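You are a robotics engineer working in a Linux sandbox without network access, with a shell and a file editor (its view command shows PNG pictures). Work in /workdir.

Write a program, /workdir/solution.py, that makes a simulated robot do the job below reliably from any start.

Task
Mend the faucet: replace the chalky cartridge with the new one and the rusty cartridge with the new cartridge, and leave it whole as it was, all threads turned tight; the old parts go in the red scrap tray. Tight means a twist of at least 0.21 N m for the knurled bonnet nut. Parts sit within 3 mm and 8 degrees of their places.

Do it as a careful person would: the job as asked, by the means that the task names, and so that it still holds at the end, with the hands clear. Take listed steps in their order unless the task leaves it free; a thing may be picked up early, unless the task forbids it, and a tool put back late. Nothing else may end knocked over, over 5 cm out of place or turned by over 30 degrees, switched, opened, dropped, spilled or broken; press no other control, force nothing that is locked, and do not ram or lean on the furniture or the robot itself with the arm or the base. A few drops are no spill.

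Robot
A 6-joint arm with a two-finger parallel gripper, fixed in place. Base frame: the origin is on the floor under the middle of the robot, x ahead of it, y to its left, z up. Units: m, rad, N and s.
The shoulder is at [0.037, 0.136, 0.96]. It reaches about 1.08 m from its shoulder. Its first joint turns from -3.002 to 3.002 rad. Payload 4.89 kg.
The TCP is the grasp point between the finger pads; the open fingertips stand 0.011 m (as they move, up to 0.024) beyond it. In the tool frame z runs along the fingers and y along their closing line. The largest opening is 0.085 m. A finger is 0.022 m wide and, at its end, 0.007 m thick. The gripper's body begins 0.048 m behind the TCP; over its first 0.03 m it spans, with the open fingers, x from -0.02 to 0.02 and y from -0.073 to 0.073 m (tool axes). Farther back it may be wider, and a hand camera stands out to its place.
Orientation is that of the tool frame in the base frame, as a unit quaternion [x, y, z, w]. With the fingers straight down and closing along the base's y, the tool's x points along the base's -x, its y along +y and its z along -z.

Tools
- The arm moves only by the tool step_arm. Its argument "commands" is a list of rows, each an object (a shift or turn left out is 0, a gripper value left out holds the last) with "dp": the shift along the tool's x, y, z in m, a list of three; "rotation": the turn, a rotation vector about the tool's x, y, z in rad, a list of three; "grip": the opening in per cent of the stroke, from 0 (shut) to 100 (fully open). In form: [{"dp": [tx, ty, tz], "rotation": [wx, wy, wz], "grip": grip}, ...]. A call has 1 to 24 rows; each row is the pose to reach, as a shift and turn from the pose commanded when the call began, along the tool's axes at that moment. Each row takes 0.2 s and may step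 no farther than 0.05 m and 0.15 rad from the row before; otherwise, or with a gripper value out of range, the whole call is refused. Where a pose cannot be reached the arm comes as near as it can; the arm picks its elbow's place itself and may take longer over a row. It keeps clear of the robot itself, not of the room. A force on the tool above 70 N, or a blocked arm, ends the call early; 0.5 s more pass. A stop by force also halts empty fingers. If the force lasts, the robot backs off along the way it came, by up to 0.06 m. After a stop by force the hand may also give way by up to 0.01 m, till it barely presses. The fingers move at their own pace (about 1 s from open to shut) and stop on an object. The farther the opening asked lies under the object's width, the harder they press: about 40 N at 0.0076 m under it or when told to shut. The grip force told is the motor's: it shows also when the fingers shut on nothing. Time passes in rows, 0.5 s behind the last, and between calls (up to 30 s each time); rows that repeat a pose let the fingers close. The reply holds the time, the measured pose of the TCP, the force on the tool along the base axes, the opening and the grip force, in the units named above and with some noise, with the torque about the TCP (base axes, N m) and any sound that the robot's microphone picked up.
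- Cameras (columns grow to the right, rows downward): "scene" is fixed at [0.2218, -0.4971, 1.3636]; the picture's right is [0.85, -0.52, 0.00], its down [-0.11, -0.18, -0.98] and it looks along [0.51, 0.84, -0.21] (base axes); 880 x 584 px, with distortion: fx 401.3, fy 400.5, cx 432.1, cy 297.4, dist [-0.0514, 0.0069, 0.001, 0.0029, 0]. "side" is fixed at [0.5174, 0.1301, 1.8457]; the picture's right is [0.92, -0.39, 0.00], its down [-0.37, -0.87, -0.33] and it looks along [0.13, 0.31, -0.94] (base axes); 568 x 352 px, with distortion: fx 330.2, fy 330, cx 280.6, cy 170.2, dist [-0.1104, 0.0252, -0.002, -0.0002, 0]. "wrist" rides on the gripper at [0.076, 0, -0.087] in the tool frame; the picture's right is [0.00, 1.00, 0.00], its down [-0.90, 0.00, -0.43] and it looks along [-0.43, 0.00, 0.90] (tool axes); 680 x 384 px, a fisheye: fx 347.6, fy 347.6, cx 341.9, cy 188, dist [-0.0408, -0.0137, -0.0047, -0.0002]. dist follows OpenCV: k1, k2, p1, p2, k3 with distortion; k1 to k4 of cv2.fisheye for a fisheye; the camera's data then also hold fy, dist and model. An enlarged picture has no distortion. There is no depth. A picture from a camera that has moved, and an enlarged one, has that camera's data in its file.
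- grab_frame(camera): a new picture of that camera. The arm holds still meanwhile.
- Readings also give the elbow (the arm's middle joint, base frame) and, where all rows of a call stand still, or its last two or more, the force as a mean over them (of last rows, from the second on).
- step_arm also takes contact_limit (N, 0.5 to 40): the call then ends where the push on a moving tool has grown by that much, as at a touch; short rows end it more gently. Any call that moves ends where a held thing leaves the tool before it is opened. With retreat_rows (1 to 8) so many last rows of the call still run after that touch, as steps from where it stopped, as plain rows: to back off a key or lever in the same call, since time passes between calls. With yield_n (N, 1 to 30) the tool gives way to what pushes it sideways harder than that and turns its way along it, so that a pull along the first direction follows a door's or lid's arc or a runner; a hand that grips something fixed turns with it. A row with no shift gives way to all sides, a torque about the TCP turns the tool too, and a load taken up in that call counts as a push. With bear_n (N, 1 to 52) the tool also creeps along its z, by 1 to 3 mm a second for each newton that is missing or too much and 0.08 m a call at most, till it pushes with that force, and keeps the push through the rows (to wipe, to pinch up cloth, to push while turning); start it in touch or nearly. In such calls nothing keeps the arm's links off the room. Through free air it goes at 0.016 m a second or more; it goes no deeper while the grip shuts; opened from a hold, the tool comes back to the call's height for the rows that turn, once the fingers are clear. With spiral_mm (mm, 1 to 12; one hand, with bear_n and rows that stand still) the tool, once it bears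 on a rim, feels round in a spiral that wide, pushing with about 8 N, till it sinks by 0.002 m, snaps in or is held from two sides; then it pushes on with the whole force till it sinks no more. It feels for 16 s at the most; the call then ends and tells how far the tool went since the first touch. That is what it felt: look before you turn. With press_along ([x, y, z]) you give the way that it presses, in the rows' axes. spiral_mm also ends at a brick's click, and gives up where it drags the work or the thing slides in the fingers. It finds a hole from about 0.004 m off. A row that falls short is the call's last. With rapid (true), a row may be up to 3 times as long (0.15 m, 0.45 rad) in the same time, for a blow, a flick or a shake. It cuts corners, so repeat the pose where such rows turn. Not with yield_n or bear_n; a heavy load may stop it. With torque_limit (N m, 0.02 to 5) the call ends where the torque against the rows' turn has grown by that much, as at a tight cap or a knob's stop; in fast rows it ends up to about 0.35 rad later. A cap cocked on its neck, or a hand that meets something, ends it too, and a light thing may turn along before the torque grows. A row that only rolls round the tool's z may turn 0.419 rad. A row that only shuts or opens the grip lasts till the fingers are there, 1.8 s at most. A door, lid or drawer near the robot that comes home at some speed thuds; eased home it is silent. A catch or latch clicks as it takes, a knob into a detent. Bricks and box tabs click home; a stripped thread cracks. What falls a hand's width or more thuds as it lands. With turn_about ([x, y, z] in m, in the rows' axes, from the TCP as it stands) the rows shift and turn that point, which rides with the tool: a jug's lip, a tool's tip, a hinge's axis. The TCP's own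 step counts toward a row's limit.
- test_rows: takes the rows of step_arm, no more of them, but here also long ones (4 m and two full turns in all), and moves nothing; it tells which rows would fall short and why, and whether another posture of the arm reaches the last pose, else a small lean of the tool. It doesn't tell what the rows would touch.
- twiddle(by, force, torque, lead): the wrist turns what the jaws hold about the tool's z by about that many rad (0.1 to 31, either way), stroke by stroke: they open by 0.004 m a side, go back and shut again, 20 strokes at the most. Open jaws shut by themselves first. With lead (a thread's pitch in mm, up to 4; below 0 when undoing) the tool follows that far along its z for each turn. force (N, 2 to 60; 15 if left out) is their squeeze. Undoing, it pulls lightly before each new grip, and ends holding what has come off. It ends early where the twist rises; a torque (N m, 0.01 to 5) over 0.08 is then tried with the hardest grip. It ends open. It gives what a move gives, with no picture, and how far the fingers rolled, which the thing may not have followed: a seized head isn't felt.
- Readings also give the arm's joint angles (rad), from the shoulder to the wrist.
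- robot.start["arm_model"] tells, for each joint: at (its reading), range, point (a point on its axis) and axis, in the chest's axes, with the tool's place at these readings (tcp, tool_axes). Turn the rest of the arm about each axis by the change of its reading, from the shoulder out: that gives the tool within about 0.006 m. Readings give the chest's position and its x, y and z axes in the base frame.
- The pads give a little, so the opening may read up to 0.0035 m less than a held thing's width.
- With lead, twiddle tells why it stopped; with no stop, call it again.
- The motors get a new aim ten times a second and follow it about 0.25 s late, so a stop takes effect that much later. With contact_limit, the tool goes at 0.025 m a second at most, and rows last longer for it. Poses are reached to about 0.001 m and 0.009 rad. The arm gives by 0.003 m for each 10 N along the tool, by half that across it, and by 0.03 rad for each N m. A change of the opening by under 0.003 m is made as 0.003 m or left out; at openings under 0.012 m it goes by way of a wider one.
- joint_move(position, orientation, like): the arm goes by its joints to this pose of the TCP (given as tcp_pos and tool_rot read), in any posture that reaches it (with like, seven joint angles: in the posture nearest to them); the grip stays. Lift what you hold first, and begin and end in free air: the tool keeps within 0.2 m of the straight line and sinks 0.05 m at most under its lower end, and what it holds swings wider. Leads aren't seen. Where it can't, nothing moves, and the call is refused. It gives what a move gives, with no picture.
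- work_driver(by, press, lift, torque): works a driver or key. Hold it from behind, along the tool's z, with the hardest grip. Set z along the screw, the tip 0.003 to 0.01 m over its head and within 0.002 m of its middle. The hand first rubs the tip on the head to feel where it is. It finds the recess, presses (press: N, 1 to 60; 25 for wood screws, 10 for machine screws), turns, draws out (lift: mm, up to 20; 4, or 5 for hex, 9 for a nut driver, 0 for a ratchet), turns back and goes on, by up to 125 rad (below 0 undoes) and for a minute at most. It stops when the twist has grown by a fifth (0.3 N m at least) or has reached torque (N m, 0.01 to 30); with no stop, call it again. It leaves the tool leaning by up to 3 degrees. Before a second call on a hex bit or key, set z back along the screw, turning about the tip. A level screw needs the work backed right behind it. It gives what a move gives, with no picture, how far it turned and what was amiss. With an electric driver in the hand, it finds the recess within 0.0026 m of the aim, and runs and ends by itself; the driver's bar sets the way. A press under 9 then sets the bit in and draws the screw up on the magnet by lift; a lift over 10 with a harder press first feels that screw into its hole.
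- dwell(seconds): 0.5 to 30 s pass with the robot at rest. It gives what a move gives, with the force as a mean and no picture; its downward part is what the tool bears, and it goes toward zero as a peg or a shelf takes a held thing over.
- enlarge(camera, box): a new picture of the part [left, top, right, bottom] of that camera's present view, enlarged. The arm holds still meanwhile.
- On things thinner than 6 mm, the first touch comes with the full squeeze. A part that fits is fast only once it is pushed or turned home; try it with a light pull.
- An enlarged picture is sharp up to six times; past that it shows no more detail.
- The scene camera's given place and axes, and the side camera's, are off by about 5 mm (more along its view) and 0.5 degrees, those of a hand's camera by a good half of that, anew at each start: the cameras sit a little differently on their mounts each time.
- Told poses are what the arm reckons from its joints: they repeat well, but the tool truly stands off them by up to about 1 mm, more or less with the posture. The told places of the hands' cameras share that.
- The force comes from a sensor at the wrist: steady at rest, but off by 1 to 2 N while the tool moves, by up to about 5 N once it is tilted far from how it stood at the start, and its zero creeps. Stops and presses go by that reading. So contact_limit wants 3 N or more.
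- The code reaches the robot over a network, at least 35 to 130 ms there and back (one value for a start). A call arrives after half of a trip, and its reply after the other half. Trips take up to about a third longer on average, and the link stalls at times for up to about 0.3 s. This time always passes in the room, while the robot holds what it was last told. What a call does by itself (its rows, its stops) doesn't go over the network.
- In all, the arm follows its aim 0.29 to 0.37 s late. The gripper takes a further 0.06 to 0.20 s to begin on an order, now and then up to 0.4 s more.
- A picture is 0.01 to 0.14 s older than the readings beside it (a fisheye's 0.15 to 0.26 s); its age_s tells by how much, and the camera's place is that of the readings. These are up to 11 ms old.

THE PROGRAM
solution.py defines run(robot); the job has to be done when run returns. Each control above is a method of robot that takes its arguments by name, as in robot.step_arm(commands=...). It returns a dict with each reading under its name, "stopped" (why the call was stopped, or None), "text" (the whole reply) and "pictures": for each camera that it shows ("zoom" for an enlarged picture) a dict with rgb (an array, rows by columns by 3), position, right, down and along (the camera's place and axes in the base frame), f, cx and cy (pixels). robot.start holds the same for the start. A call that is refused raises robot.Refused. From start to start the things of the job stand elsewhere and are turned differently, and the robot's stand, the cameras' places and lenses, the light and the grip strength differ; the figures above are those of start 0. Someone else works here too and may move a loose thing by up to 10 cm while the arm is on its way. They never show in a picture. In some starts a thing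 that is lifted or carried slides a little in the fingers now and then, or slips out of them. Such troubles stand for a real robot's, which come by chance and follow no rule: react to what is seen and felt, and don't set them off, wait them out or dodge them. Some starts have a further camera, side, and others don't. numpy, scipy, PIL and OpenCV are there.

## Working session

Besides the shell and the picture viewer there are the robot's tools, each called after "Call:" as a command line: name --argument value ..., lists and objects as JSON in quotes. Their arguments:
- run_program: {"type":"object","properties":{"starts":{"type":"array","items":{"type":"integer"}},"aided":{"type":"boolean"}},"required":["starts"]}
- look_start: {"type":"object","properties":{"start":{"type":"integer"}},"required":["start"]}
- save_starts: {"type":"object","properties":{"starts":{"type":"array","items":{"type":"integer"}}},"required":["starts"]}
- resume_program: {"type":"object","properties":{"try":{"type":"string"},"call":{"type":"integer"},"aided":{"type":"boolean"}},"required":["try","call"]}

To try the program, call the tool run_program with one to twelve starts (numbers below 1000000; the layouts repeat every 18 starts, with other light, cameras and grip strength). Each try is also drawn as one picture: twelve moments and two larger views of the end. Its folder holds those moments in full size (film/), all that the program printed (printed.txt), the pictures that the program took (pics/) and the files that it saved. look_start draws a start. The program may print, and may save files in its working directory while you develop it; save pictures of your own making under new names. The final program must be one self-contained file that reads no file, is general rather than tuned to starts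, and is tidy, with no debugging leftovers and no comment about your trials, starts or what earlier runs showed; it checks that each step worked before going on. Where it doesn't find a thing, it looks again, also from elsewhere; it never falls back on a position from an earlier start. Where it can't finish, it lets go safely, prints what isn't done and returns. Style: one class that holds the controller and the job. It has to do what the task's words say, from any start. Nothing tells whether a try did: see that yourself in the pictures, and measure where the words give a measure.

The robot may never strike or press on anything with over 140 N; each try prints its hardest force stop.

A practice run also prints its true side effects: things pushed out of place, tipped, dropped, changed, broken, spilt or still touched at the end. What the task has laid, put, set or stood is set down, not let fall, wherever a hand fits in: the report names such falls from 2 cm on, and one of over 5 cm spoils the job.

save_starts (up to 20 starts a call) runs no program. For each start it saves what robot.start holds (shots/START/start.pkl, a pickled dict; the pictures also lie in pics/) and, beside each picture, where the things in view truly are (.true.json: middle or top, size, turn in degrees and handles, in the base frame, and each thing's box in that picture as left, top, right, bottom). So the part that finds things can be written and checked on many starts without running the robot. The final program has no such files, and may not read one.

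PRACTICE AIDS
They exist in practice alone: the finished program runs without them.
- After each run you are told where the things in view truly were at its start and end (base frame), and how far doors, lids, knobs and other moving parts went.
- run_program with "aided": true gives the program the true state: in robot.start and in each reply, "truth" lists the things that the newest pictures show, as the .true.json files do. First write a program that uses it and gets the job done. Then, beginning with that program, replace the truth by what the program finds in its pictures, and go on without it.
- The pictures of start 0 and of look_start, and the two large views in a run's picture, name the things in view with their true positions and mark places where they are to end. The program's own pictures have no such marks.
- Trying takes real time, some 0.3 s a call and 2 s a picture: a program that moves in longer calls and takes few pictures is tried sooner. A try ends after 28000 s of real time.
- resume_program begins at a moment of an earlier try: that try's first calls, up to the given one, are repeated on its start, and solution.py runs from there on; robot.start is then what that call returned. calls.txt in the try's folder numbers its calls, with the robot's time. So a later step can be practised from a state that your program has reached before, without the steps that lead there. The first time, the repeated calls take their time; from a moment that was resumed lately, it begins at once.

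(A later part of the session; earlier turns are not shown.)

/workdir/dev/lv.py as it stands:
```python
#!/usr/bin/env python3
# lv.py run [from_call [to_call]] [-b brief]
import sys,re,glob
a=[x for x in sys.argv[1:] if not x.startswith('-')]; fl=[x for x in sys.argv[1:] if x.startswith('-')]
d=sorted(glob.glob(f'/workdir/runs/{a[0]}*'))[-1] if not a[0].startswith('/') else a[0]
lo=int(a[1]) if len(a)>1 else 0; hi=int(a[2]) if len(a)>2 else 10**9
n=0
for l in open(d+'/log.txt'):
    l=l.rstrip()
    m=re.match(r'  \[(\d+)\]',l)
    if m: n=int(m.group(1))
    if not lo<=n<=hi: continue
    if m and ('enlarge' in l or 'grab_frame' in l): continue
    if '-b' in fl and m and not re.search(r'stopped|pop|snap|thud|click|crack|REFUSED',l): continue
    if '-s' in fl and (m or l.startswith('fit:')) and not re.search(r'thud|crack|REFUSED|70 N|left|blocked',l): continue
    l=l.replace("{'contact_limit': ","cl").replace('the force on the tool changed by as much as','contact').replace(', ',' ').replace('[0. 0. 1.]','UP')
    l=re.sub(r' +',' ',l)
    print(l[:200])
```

```bash
cd /workdir/dev; python3 lv.py 020_start110 605 740 -b | cut -c1-190
```

```text
fit_nut == cold valve call 606
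locate cold nut [0.4086 0.6033 0.8445] UP
plan_grasp: cold nut [0.4086 0.6033 0.8705] z[-0.0001 -0.0001 -1. ] y[-0.707 0.7072 0. ] w0.033 useful True cost 0.60
fit: [609] cold nut q0.80 m79 [0.4079 0.6033 0.8452] UP err[-1.1 0.3 0.3]
fit: [609] cold nut q0.78 m72 [0.4071 0.6024 0.8464] [0.0331 0.0416 0.9986] err[-1.7 -0.2 1.5]
fit: [609] cold nut q0.72 m65 [0.4082 0.6037 0.8445] UP err[-0.8 0.7 -0.4]
plan_grasp: cold nut [0.4082 0.6037 0.8705] z[-0.0001 -0.0001 -1. ] y[-0.7075 0.7068 0. ] w0.033 useful True cost 0.60
fit_handle == cold valve call 609
locate cold handle [0.4691 0.7601 0.7597] UP
plan_grasp: cold handle [0.4691 0.7601 0.8175] z[-0. -0.0001 -1. ] y[-0.8806 0.4738 0. ] w0.0435 useful True cost 0.00
fit: [612] cold handle q0.97 m215 [0.4688 0.7597 0.761 ] UP err[-1.2 -0.3 1.5]
fit: [612] cold handle q0.98 m215 [0.4688 0.7597 0.7613] [-0.0029 -0.002 1. ] err[-1.3 -0.4 1.8]
fit: [612] cold handle q0.95 m208 [0.469 0.7601 0.7597] UP err[-1. 0.1 0.2]
plan_grasp: cold handle [0.469 0.7601 0.8175] z[-0. -0.0001 -1. ] y[-0.8807 0.4737 0. ] w0.0435 useful True cost 0.00
cap_turn: 16.0
plan_grasp: cold handle [0.469 0.7601 0.8175] z[-0. -0.0001 -1. ] y[-0.8807 0.4737 0. ] w0.0435 useful True cost 0.00
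fetch cold handle [0.469 0.7601 0.7597] UP
pick cold handle [0.469 0.7601 0.7597] UP
TRUTH cold handle [0.602 0.848 0.782] yaw 38.0 tilt 89
TRUTH blue parts tray [0.635 0.66 0.77] yaw -43.0 tilt 0
 [618] t1201 17r p[0.4565 0.7238 0.9309] q6 -0.11 F[0.3 -0.1 -1.5] Tz-0.02 w0.0 stopped in row 7: the held thing left the tool; the commanded pose is now the measured one
PRINT Trying again to put on the cold handle: the cold handle slipped out
TRUTH cold handle [0.644 0.881 0.782] yaw -140.0 tilt 89
fit_handle == cold valve call 620
locate cold handle [0.4566 0.7241 0.7597] UP
search cold handle [0.4566 0.7241 0.7597] UP
fit: [624] cold handle q0.09 m-72 [0.528 0.6673 0.7684] UP err[-116. -213.7 21.9]
fit: [624] cold handle q0.25 m-14 [0.537 0.636 0.7673] [0.7003 0.7083 0.0891] err[ -82.1 -219.9 -11.5]
fit: [624] cold handle q0.11 m-67 [0.5677 0.6604 0.7671] [-0.4748 0.7676 0.4305] err[ -93.2 -193.3 0.4]
fit: [624] cold handle q0.26 m-13 [0.5745 0.6804 0.7657] [-0.7451 0.6661 0.0335] err[ -95.9 -176.9 -15.1]
fit: [624] cold handle q0.31 m4 [0.5585 0.6589 0.8057] [-0.0251 0.7121 -0.7016] err[ -86.4 -196.8 -1.2]
fit: [624] cold handle q0.40 m46 [0.5333 0.7032 0.7676] [ 0.7153 -0.6756 0.1787] err[ -85.3 -201.8 -8. ]
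fit: [626] cold handle q0.32 m6 [0.6158 0.718 0.7975] [-0.2228 0.6418 -0.7337] err[ -36.1 -140.2 -10.6]
fit: [626] cold handle q0.33 m10 [0.6151 0.7181 0.789 ] [-0.6207 0.7308 -0.2839] err[ -51. -136.9 -3.1]
fit: [626] cold handle q0.10 m-64 [0.5847 0.7257 0.7645] UP err[ -59.3 -155.3 18. ]
fit: [626] cold handle q0.38 m26 [0.6151 0.7188 0.7836] [-0.6715 0.7055 -0.2266] err[ -52.7 -137.1 -6.4]
fit: [626] cold handle q0.17 m-27 [0.5815 0.7425 0.7852] [ 0.944 -0.2877 -0.1616] err[ -29. -148.7 -2.5]
fit: [626] cold handle q0.33 m9 [0.5778 0.7574 0.7753] [ 0.8038 -0.5949 0.0052] err[ -37.7 -144.7 -6.5]
fit: [627] cold handle q0.42 m32 [0.4241 0.9106 0.799 ] [-0.5279 0.8219 0.2141] err[-238.6 58.8 24.6]
fit: [627] cold handle q0.05 m-89 [0.4218 0.9285 0.761 ] UP err[-222.2 47.5 14.5]
fit: [627] cold handle q0.38 m22 [0.4283 0.92 0.7911] [-0.373 0.8845 0.2803] err[-228.9 70.4 19. ]
fit: [627] cold handle q0.34 m10 [0.4257 0.9337 0.7872] [-0.1068 0.9848 0.1369] err[-222.1 87.6 10.1]
fit: [627] cold handle q0.35 m14 [0.4264 0.9415 0.7786] [-0.0978 0.982 0.1613] err[-221.1 95.4 2.3]
fit: [627] cold handle q0.24 m-11 [0.4155 0.9602 0.7922] [-0.9366 -0.136 -0.3229] err[124.3 214.4 -79.3]
fit: [628] cold handle q0.36 m16 [0.6386 0.6088 0.8081] [ 0.1744 -0.738 -0.6518] err[ 0.7 -298.4 2.9]
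fit: [628] cold handle q0.48 m49 [0.6471 0.6045 0.8006] [-0.0354 -0.7266 -0.6861] err[ 1.9 -302.3 -5.8]
fit: [628] cold handle q0.42 m34 [0.6296 0.6016 0.7981] [ 0.73 -0.6026 0.3224] err[ 11.5 -300.8 27.6]
fit: [628] cold handle q0.11 m-70 [0.6175 0.5865 0.7661] UP err[ -26.5 -294.5 19.6]
fit: [628] cold handle q0.33 m8 [0.6146 0.5613 0.7767] [0.7576 0.6421 0.117 ] err[ -2.5 -296.9 -1.1]
fit: [628] cold handle q0.50 m56 [0.6549 0.6003 0.7894] [-0.244 -0.7593 -0.6033] err[ 2.3 -307.7 -14. ]
fit: [629] cold handle q0.96 m287 [0.6215 0.9071 0.7862] [ 0.6326 -0.7744 0.0082] err[-0. -1.3 4.5]
fit: [629] cold handle q0.81 m166 [0.6562 0.8726 0.781 ] [-0.6274 0.7787 -0.0086] err[-10.1 19.2 -1.3]
fit: [629] cold handle q0.81 m166 [0.6562 0.8726 0.781 ] [-0.6274 0.7787 -0.0086] err[-10.1 19.2 -1.3]
fit: [629] cold handle q0.97 m325 [0.6217 0.9072 0.786 ] [ 0.6306 -0.7761 0.012 ] err[ 0. -1.4 4.4]
fit: [629] cold handle q0.97 m324 [0.6217 0.9072 0.786 ] [ 0.6306 -0.7761 0.0119] err[ 0. -1.4 4.4]
fit: [629] cold handle q0.82 m170 [0.6588 0.8755 0.7766] [-0.6306 0.776 -0.0061] err[-7.6 22.1 -5.7]
fit: [630] cold handle q0.66 m171 [0.1568 0.8557 0.7869] [0.6715 0.7385 0.0616] err[-77.4 140.9 -70.9]
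fit: [630] cold handle q0.80 m242 [0.1807 0.8996 0.7994] [-0.6719 -0.7379 -0.0643] err[-101.1 132.4 -62.9]
fit: [630] cold handle q0.79 m236 [0.1588 0.8532 0.7982] [0.675 0.733 0.0841] err[-75.2 138.2 -58.8]
fit: [630] cold handle q0.64 m157 [0.1896 0.893 0.7894] [-0.674 -0.7334 -0.0887] err[-92.3 126. -73.7]
fit: [630] cold handle q0.60 m99 [0.1973 0.8865 0.807 ] [-0.7405 -0.6622 -0.1145] err[-87. 122. -57.1]
fit: [630] cold handle q0.40 m37 [0.1321 0.8879 0.7452] [0.7751 0.6089 0.1688] err[ -98.4 168.5 -108.8]
fit: [636] cold handle q0.60 m322 [0.6209 0.9083 0.7828] [ 0.6259 -0.7798 0.0099] err[-0.9 -0.4 1.2]
fit: [636] cold handle q0.60 m321 [0.6209 0.9083 0.7828] [ 0.6259 -0.7798 0.01 ] err[-0.9 -0.4 1.2]
fit: [636] cold handle q0.60 m322 [0.6209 0.9083 0.7828] [ 0.6264 -0.7794 0.0101] err[-0.9 -0.4 1.2]
fit: [636] cold handle q0.60 m278 [0.6518 0.8697 0.7834] [-0.6232 0.782 -0.0131] err[-14.4 16.5 0.9]
fit: [636] cold handle q0.60 m276 [0.6518 0.8697 0.7834] [-0.6232 0.782 -0.0132] err[-14.4 16.5 0.9]
fit: [636] cold handle q0.60 m276 [0.6518 0.8697 0.7834] [-0.6232 0.782 -0.0132] err[-14.4 16.5 0.9]
plan_grasp: cold handle [0.6408 0.8788 0.7859] z[ 0.5787 0.4559 -0.6762] y[-0.6259 0.7798 -0.0099] w0.071 useful False cost 3.64
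fit: [639] cold handle q0.98 m204 [0.6212 0.9091 0.7827] [ 0.6276 -0.7785 0.0082] err[-0.5 0.5 1. ]
fit: [639] cold handle q0.98 m204 [0.6212 0.9091 0.7827] [ 0.6276 -0.7785 0.0082] err[-0.5 0.5 1. ]
fit: [639] cold handle q0.97 m202 [0.6209 0.9089 0.7828] [ 0.6304 -0.7762 0.0099] err[-0.8 0.3 1.2]
plan_grasp: cold handle [0.6409 0.8795 0.7858] z[ 0.5817 0.4639 -0.6682] y[-0.6304 0.7762 -0.0099] w0.071 useful False cost 3.95
plan_grasp: cold handle [0.6409 0.8795 0.7858] z[ 0.5817 0.4639 -0.6682] y[-0.6304 0.7762 -0.0099] w0.071 useful False cost 3.94
fetch cold handle [0.6209 0.9089 0.7828] [ 0.6304 -0.7762 0.0099]
pick cold handle [0.6209 0.9089 0.7828] [ 0.6304 -0.7762 0.0099]
plan_grasp: cold handle [0.4877 0.7882 0.791 ] z[-0.0001 0. -1. ] y[0.3578 0.9338 0. ] w0.0435 useful False cost 1.55
plan_grasp: cold handle [0.4884 0.7911 0.791 ] z[-0.0001 0. -1. ] y[0.104 0.9946 0. ] w0.0435 useful False cost 1.53
plan_grasp: cold handle [0.4909 0.7717 0.7898] z[ 0.0498 0.4768 -0.8776] y[ 0.9946 -0.104 0. ] w0.0435 useful True cost 0.32
plan_placing: [0.4967 0.8276 0.7812] [-0.104 -0.9946 0. ] z[ 0. -0. -1.] x[-0.9946 0.104 -0. ]
TRUTH cold handle [0.493 0.792 0.82] yaw 175.0 tilt 90
 [647] t1250 23r cl3.5} p[0.4928 0.7926 0.7874] q6 1.023 F[0.4 -0.1 -0.2] Tz0.01 w0.0708 stopped in row 7: contact was asked; the commanded pose now lies on the ro
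fit_handle == cold valve call 649
locate cold handle [0.4965 0.8279 0.7812] [-0.104 -0.9946 0. ]
plan_grasp: cold handle [0.4907 0.7721 0.7898] z[ 0.0498 0.4768 -0.8776] y[ 0.9946 -0.104 0. ] w0.0435 useful True cost 0.32
fit: [652] cold handle q0.99 m223 [0.4989 0.8287 0.7828] [-0.101 -0.9948 0.0165] err[-0.7 0.4 1.4]
fit: [652] cold handle q0.98 m229 [0.4989 0.8287 0.7826] [-0.1009 -0.9946 0.0229] err[-0.7 0.3 1.4]
fit: [652] cold handle q0.79 m160 [0.499 0.8295 0.7812] [-0.1012 -0.9949 0. ] err[-0.6 1.1 -0.8]
plan_grasp: cold handle [0.4932 0.7728 0.7923] z[ 0.0484 0.477 -0.8776] y[ 0.9949 -0.101 0. ] w0.0435 useful True cost 0.32
plan_grasp: cold handle [0.4932 0.7728 0.7923] z[ 0.0484 0.477 -0.8776] y[ 0.9949 -0.101 0. ] w0.0435 useful True cost 0.32
fetch cold handle [0.4989 0.8287 0.7828] [-0.101 -0.9948 0.0165]
pick cold handle [0.4989 0.8287 0.7828] [-0.101 -0.9948 0.0165]
plan_grasp: cold handle [0.205 0.7283 0.8775] z[-0.0001 -0.0001 -1. ] y[-0.5555 0.8315 0. ] w0.0435 useful True cost 0.01
plan_placing: [0.205 0.7283 0.8197] UP z[ 0.8601 0.1394 -0.4907] x[-0.4844 -0.0785 -0.8713]
TRUTH cold handle [0.279 0.753 0.951] yaw -125.0 tilt 22
TRUTH cold handle [0.207 0.729 0.896] yaw -114.0 tilt 1
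 [661] t1283 23r cl3.5} p[0.1962 0.7271 0.8766] q6 1.087 F[0.0 0.7 -1.5] Tz-0.05 w0.0429 stopped in row 10: contact was asked; the commanded pose now lies on the r
fit_handle == cold valve call 663
locate cold handle [0.2052 0.7285 0.8197] UP
plan_grasp: cold handle [0.2052 0.7285 0.8775] z[-0.0001 -0.0001 -1. ] y[-0.5553 0.8316 0. ] w0.0435 useful True cost 0.01
fit: [666] cold handle q0.98 m219 [0.206 0.7285 0.8203] UP err[-1. -0.5 0.8]
fit: [666] cold handle q0.99 m218 [0.206 0.7285 0.8205] [-0.0026 -0.0006 1. ] err[-1.1 -0.5 1. ]
fit: [666] cold handle q0.99 m219 [0.2061 0.7286 0.8197] UP err[-0.9 -0.4 0.2]
plan_grasp: cold handle [0.2061 0.7286 0.8775] z[-0.0001 -0. -1. ] y[-0.3201 0.9474 0. ] w0.0435 useful True cost 0.02
cap_turn: -72.0
plan_grasp: cold handle [0.2061 0.7286 0.8775] z[-0.0001 -0. -1. ] y[-0.3201 0.9474 0. ] w0.0435 useful True cost 0.01
fetch cold handle [0.2061 0.7286 0.8197] UP
pick cold handle [0.2061 0.7286 0.8197] UP
 [672] t1302 24r p[0.206 0.7293 0.9488] q6 0.864 F[0.2 -0.8 -1.4] Tz-0.02 w0.0135 stopped in row 4: the held thing left the tool; the commanded pose is now the measured one
PRINT Trying again to put on the cold handle: the arm was stopped (stopped in row 4: the held thing left the tool; the commanded pose is now the measured one)
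PRINT While backing off: the cold handle slipped out
fit_handle == cold valve call 675
locate cold handle [0.206 0.7287 0.7597] UP
search cold handle [0.206 0.7287 0.7597] UP
fit: [679] cold handle q0.99 m228 [0.2068 0.7282 0.8193] UP err[-0.2 0.2 -0.2]
fit: [679] cold handle q0.99 m165 [0.2063 0.727 0.8735] [ 0. 0. -1.] err[ -0.7 -1. -17. ]
fit: [679] cold handle q0.32 m4 [0.1861 0.7243 0.8785] [ 0.9325 0.0094 -0.3609] err[12.2 -3.3 10.7]
fit: [679] cold handle q0.12 m-47 [0.2452 0.7196 0.8578] [-0.7668 0.6148 -0.1844] err[11. 13.4 -3.7]
fit: [679] cold handle q0.18 m-45 [0.236 0.7277 0.8296] [-0.8922 0.3636 0.2678] err[ -2.7 12.7 -15.9]
fit: [679] cold handle q0.12 m-61 [0.1871 0.7628 0.8277] [ 0.923 -0.382 0.0466] err[ 12.9 21.2 -25.6]
fit: [680] cold handle q0.73 m207 [0.1441 0.8733 0.7599] [0.6139 0.6705 0.4167] err[-41.1 169.1 -80.3]
fit: [680] cold handle q0.47 m55 [0.1504 0.862 0.7639] [0.6655 0.6719 0.325 ] err[-33. 157.9 -79.5]
fit: [680] cold handle q0.51 m57 [0.1468 0.8457 0.7861] [0.5054 0.8532 0.129 ] err[-42.3 148. -64.3]
fit: [680] cold handle q0.40 m39 [0.1722 0.9072 0.7771] [-0.5691 -0.7422 -0.3538] err[-55. 152.9 -90.5]
fit: [682] cold handle q0.40 m19 [0.3974 0.9684 0.7939] [ 0.8272 -0.5541 -0.0938] err[168.8 207.7 -69.4]
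fit: [682] cold handle q0.26 m-12 [0.4164 0.9204 0.7951] [-0.5107 0.8563 0.0775] err[140.2 209.8 -62.1]
fit: [682] cold handle q0.32 m3 [0.4005 0.9718 0.7794] [ 0.7793 -0.6141 -0.125 ] err[170.2 209. -85.1]
fit: [682] cold handle q0.19 m-31 [0.4284 0.9302 0.7845] [-0.7888 0.5897 0.1735] err[142.4 210.1 -69.4]
fit: [682] cold handle q0.14 m-31 [0.382 0.9552 0.7804] [0.9883 0.1431 0.052 ] err[159.1 219.2 -77.8]
fit: [682] cold handle q0.40 m19 [0.4024 0.9743 0.7864] [ 0.8164 -0.5708 -0.088 ] err[173.4 213.1 -76.8]
fit: [683] cold handle q0.42 m33 [0.5938 0.7068 0.8031] [-0.0829 0.8337 -0.5459] err[332.9 -4.6 -76.2]
fit: [683] cold handle q0.14 m-59 [0.6766 0.7677 0.7803] [-0.923 -0.384 0.0239] err[385.8 13.1 -78.8]
fit: [683] cold handle q0.26 m-16 [0.6671 0.7532 0.7656] [-0.9252 -0.2153 0.3125] err[376.2 4.5 -83.3]
fit: [683] cold handle q0.38 m21 [0.5882 0.7042 0.8045] [ 0.195 0.8147 -0.5461] err[337.1 -7.9 -74.8]
fit: [683] cold handle q0.42 m34 [0.5929 0.7162 0.7804] [0.5959 0.6108 0.5213] err[356. -3.1 -61.1]
fit: [683] cold handle q0.33 m7 [0.5838 0.7208 0.7801] [0.9002 0.3829 0.2073] err[357.8 -6.6 -72.5]
fit: [684] cold handle q0.42 m32 [0.6323 0.5992 0.7782] [ 0.6342 -0.6101 0.4749] err[ 396.9 -163.5 -64.9]
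fit: [684] cold handle q0.38 m23 [0.6295 0.6 0.7792] [ 0.6841 -0.6338 0.361 ] err[ 395.8 -163.5 -67.9]
fit: [684] cold handle q0.13 m-61 [0.7067 0.5438 0.7643] [-0.852 0.4514 0.2651] err[ 418.4 -181.2 -86.3]
fit: [684] cold handle q0.39 m25 [0.6206 0.6088 0.8067] [ 0.4073 -0.6892 -0.5992] err[ 377. -156.7 -74.5]
fit: [684] cold handle q0.45 m42 [0.6281 0.6049 0.8076] [-0.0522 -0.7606 -0.6471] err[ 368.2 -163.1 -75.4]
fit: [684] cold handle q0.33 m9 [0.6287 0.5917 0.7738] [ 0.8486 -0.2892 0.443 ] err[ 400.9 -159.5 -70.5]
fit: [690] cold handle q0.74 m438 [0.206 0.7276 0.8204] UP err[-1. -0.4 0.9]
fit: [690] cold handle q0.71 m297 [0.206 0.7276 0.8696] [ 0. 0. -1.] err[ -1. -0.4 -20.9]
plan_grasp: cold handle [0.206 0.7276 0.8782] z[-0.0001 -0. -1. ] y[-0.32 0.9474 0. ] w0.0435 useful True cost 0.01
fit: [693] cold handle q0.98 m219 [0.2061 0.7275 0.8201] UP err[-0.9 -0.5 0.6]
fit: [693] cold handle q0.98 m218 [0.2061 0.7276 0.82 ] [ 0.0004 -0.0005 1. ] err[-0.9 -0.5 0.5]
fit: [693] cold handle q0.98 m220 [0.206 0.7275 0.8204] UP err[-1. -0.5 0.9]
plan_grasp: cold handle [0.206 0.7275 0.8782] z[-0.0001 -0. -1. ] y[-0.3199 0.9475 0. ] w0.0435 useful True cost 0.01
cap_turn: -68.0
plan_grasp: cold handle [0.206 0.7275 0.8782] z[-0.0001 -0. -1. ] y[-0.3199 0.9475 0. ] w0.0435 useful True cost 0.01
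fetch cold handle [0.206 0.7275 0.8204] UP
pick cold handle [0.206 0.7275 0.8204] UP
TRUTH cold handle [0.414 0.658 0.945] yaw -54.0 tilt 0
fit: [701] cold handle q0.94 m206 [0.4081 0.6038 0.9018] [ 0.0013 -0.0009 1. ] err[-0.8 -0.3 0.3]
fit: [701] cold handle q0.94 m206 [0.4081 0.6038 0.9018] [ 0.0013 -0.0009 1. ] err[-0.8 -0.3 0.3]
fit: [701] cold handle q0.94 m206 [0.4081 0.6038 0.9018] [ 0.0013 -0.0009 1. ] err[-0.8 -0.3 0.3]
fit: [701] cold handle q0.93 m206 [0.4081 0.6035 0.9023] [ 0.0012 -0.0031 1. ] err[-0.9 -0.6 0.8]
fit: [701] cold handle q0.93 m206 [0.4081 0.6035 0.9023] [ 0.0012 -0.0031 1. ] err[-0.9 -0.6 0.8]
fit: [701] cold handle q0.93 m206 [0.4081 0.6035 0.9023] [ 0.0012 -0.0031 1. ] err[-0.9 -0.6 0.8]
fit: [701] cold handle q0.93 m206 [0.4081 0.6035 0.9023] [ 0.0012 -0.0031 1. ] err[-0.9 -0.6 0.8]
fit: [701] cold handle q0.93 m206 [0.4081 0.6035 0.9023] [ 0.0012 -0.0031 1. ] err[-0.9 -0.6 0.8]
fit: [701] cold handle q0.93 m206 [0.4081 0.6035 0.9023] [ 0.0012 -0.0031 1. ] err[-0.9 -0.6 0.8]
measure_hold: cold handle hold [-0.2311 0. 58.5422] [ 0.0023 0. -1. ]
 [706] t1364 24r cl4} p[0.4082 0.6034 0.8838] q6 -0.66 F[0.4 -0.7 0.0] Tz0.01 w0.0435 stopped in row 24: contact was asked; the commanded pose now lies on the r
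fit_handle == cold valve call 712
locate cold handle [0.4086 0.6033 0.8242] UP
plan_grasp: cold handle [0.4086 0.6033 0.8821] z[-0.0001 -0. -1. ] y[-0.2586 0.966 0. ] w0.0435 useful True cost 0.31
fit: [715] cold handle q0.94 m204 [0.4082 0.6033 0.8252] UP err[-0.8 -0.7 -0.3]
fit: [715] cold handle q0.94 m206 [0.4082 0.6033 0.8249] [0.0024 0.0019 1. ] err[-0.7 -0.6 -0.6]
fit: [715] cold handle q0.94 m202 [0.4085 0.6034 0.8242] UP err[-0.5 -0.6 -1.3]
plan_grasp: cold handle [0.4085 0.6034 0.8821] z[-0.0001 -0. -1. ] y[-0.2588 0.9659 0. ] w0.0435 useful True cost 0.31
cap_turn: 0.0
press_home == cold valve call 715
 [719] t1386 12r {'bear_n': 40} p[0.4085 0.6027 0.919] q6 -0.19 F[-4.7 -6.8 41.2] Tz0.02 w0.0 snap
pick cold handle [0.4086 0.6033 0.8242] UP
fit_handle == cold valve call 728
locate cold handle [0.4086 0.6033 0.8242] UP
plan_grasp: cold handle [0.4086 0.6033 0.8821] z[-0.0001 -0.0001 -1. ] y[-0.707 0.7072 0. ] w0.0435 useful True cost 0.30
fit: [731] cold handle q0.94 m204 [0.4079 0.6031 0.8245] UP err[-1.1 -0.9 -0. ]
fit: [731] cold handle q0.94 m203 [0.4081 0.603 0.8244] [-0.0019 0.0032 1. ] err[-1. -0.9 -0.1]
fit: [731] cold handle q0.94 m202 [0.408 0.6032 0.8242] UP err[-1. -0.8 -0.3]
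plan_grasp: cold handle [0.408 0.6032 0.8821] z[-0.0001 -0.0001 -1. ] y[-0.7074 0.7068 0. ] w0.0435 useful True cost 0.30
cap_turn: 0.0
scrap_cartridge == hot valve call 731
scrap_cartridge == cold valve call 734
PRINT The faucet is mended.
```

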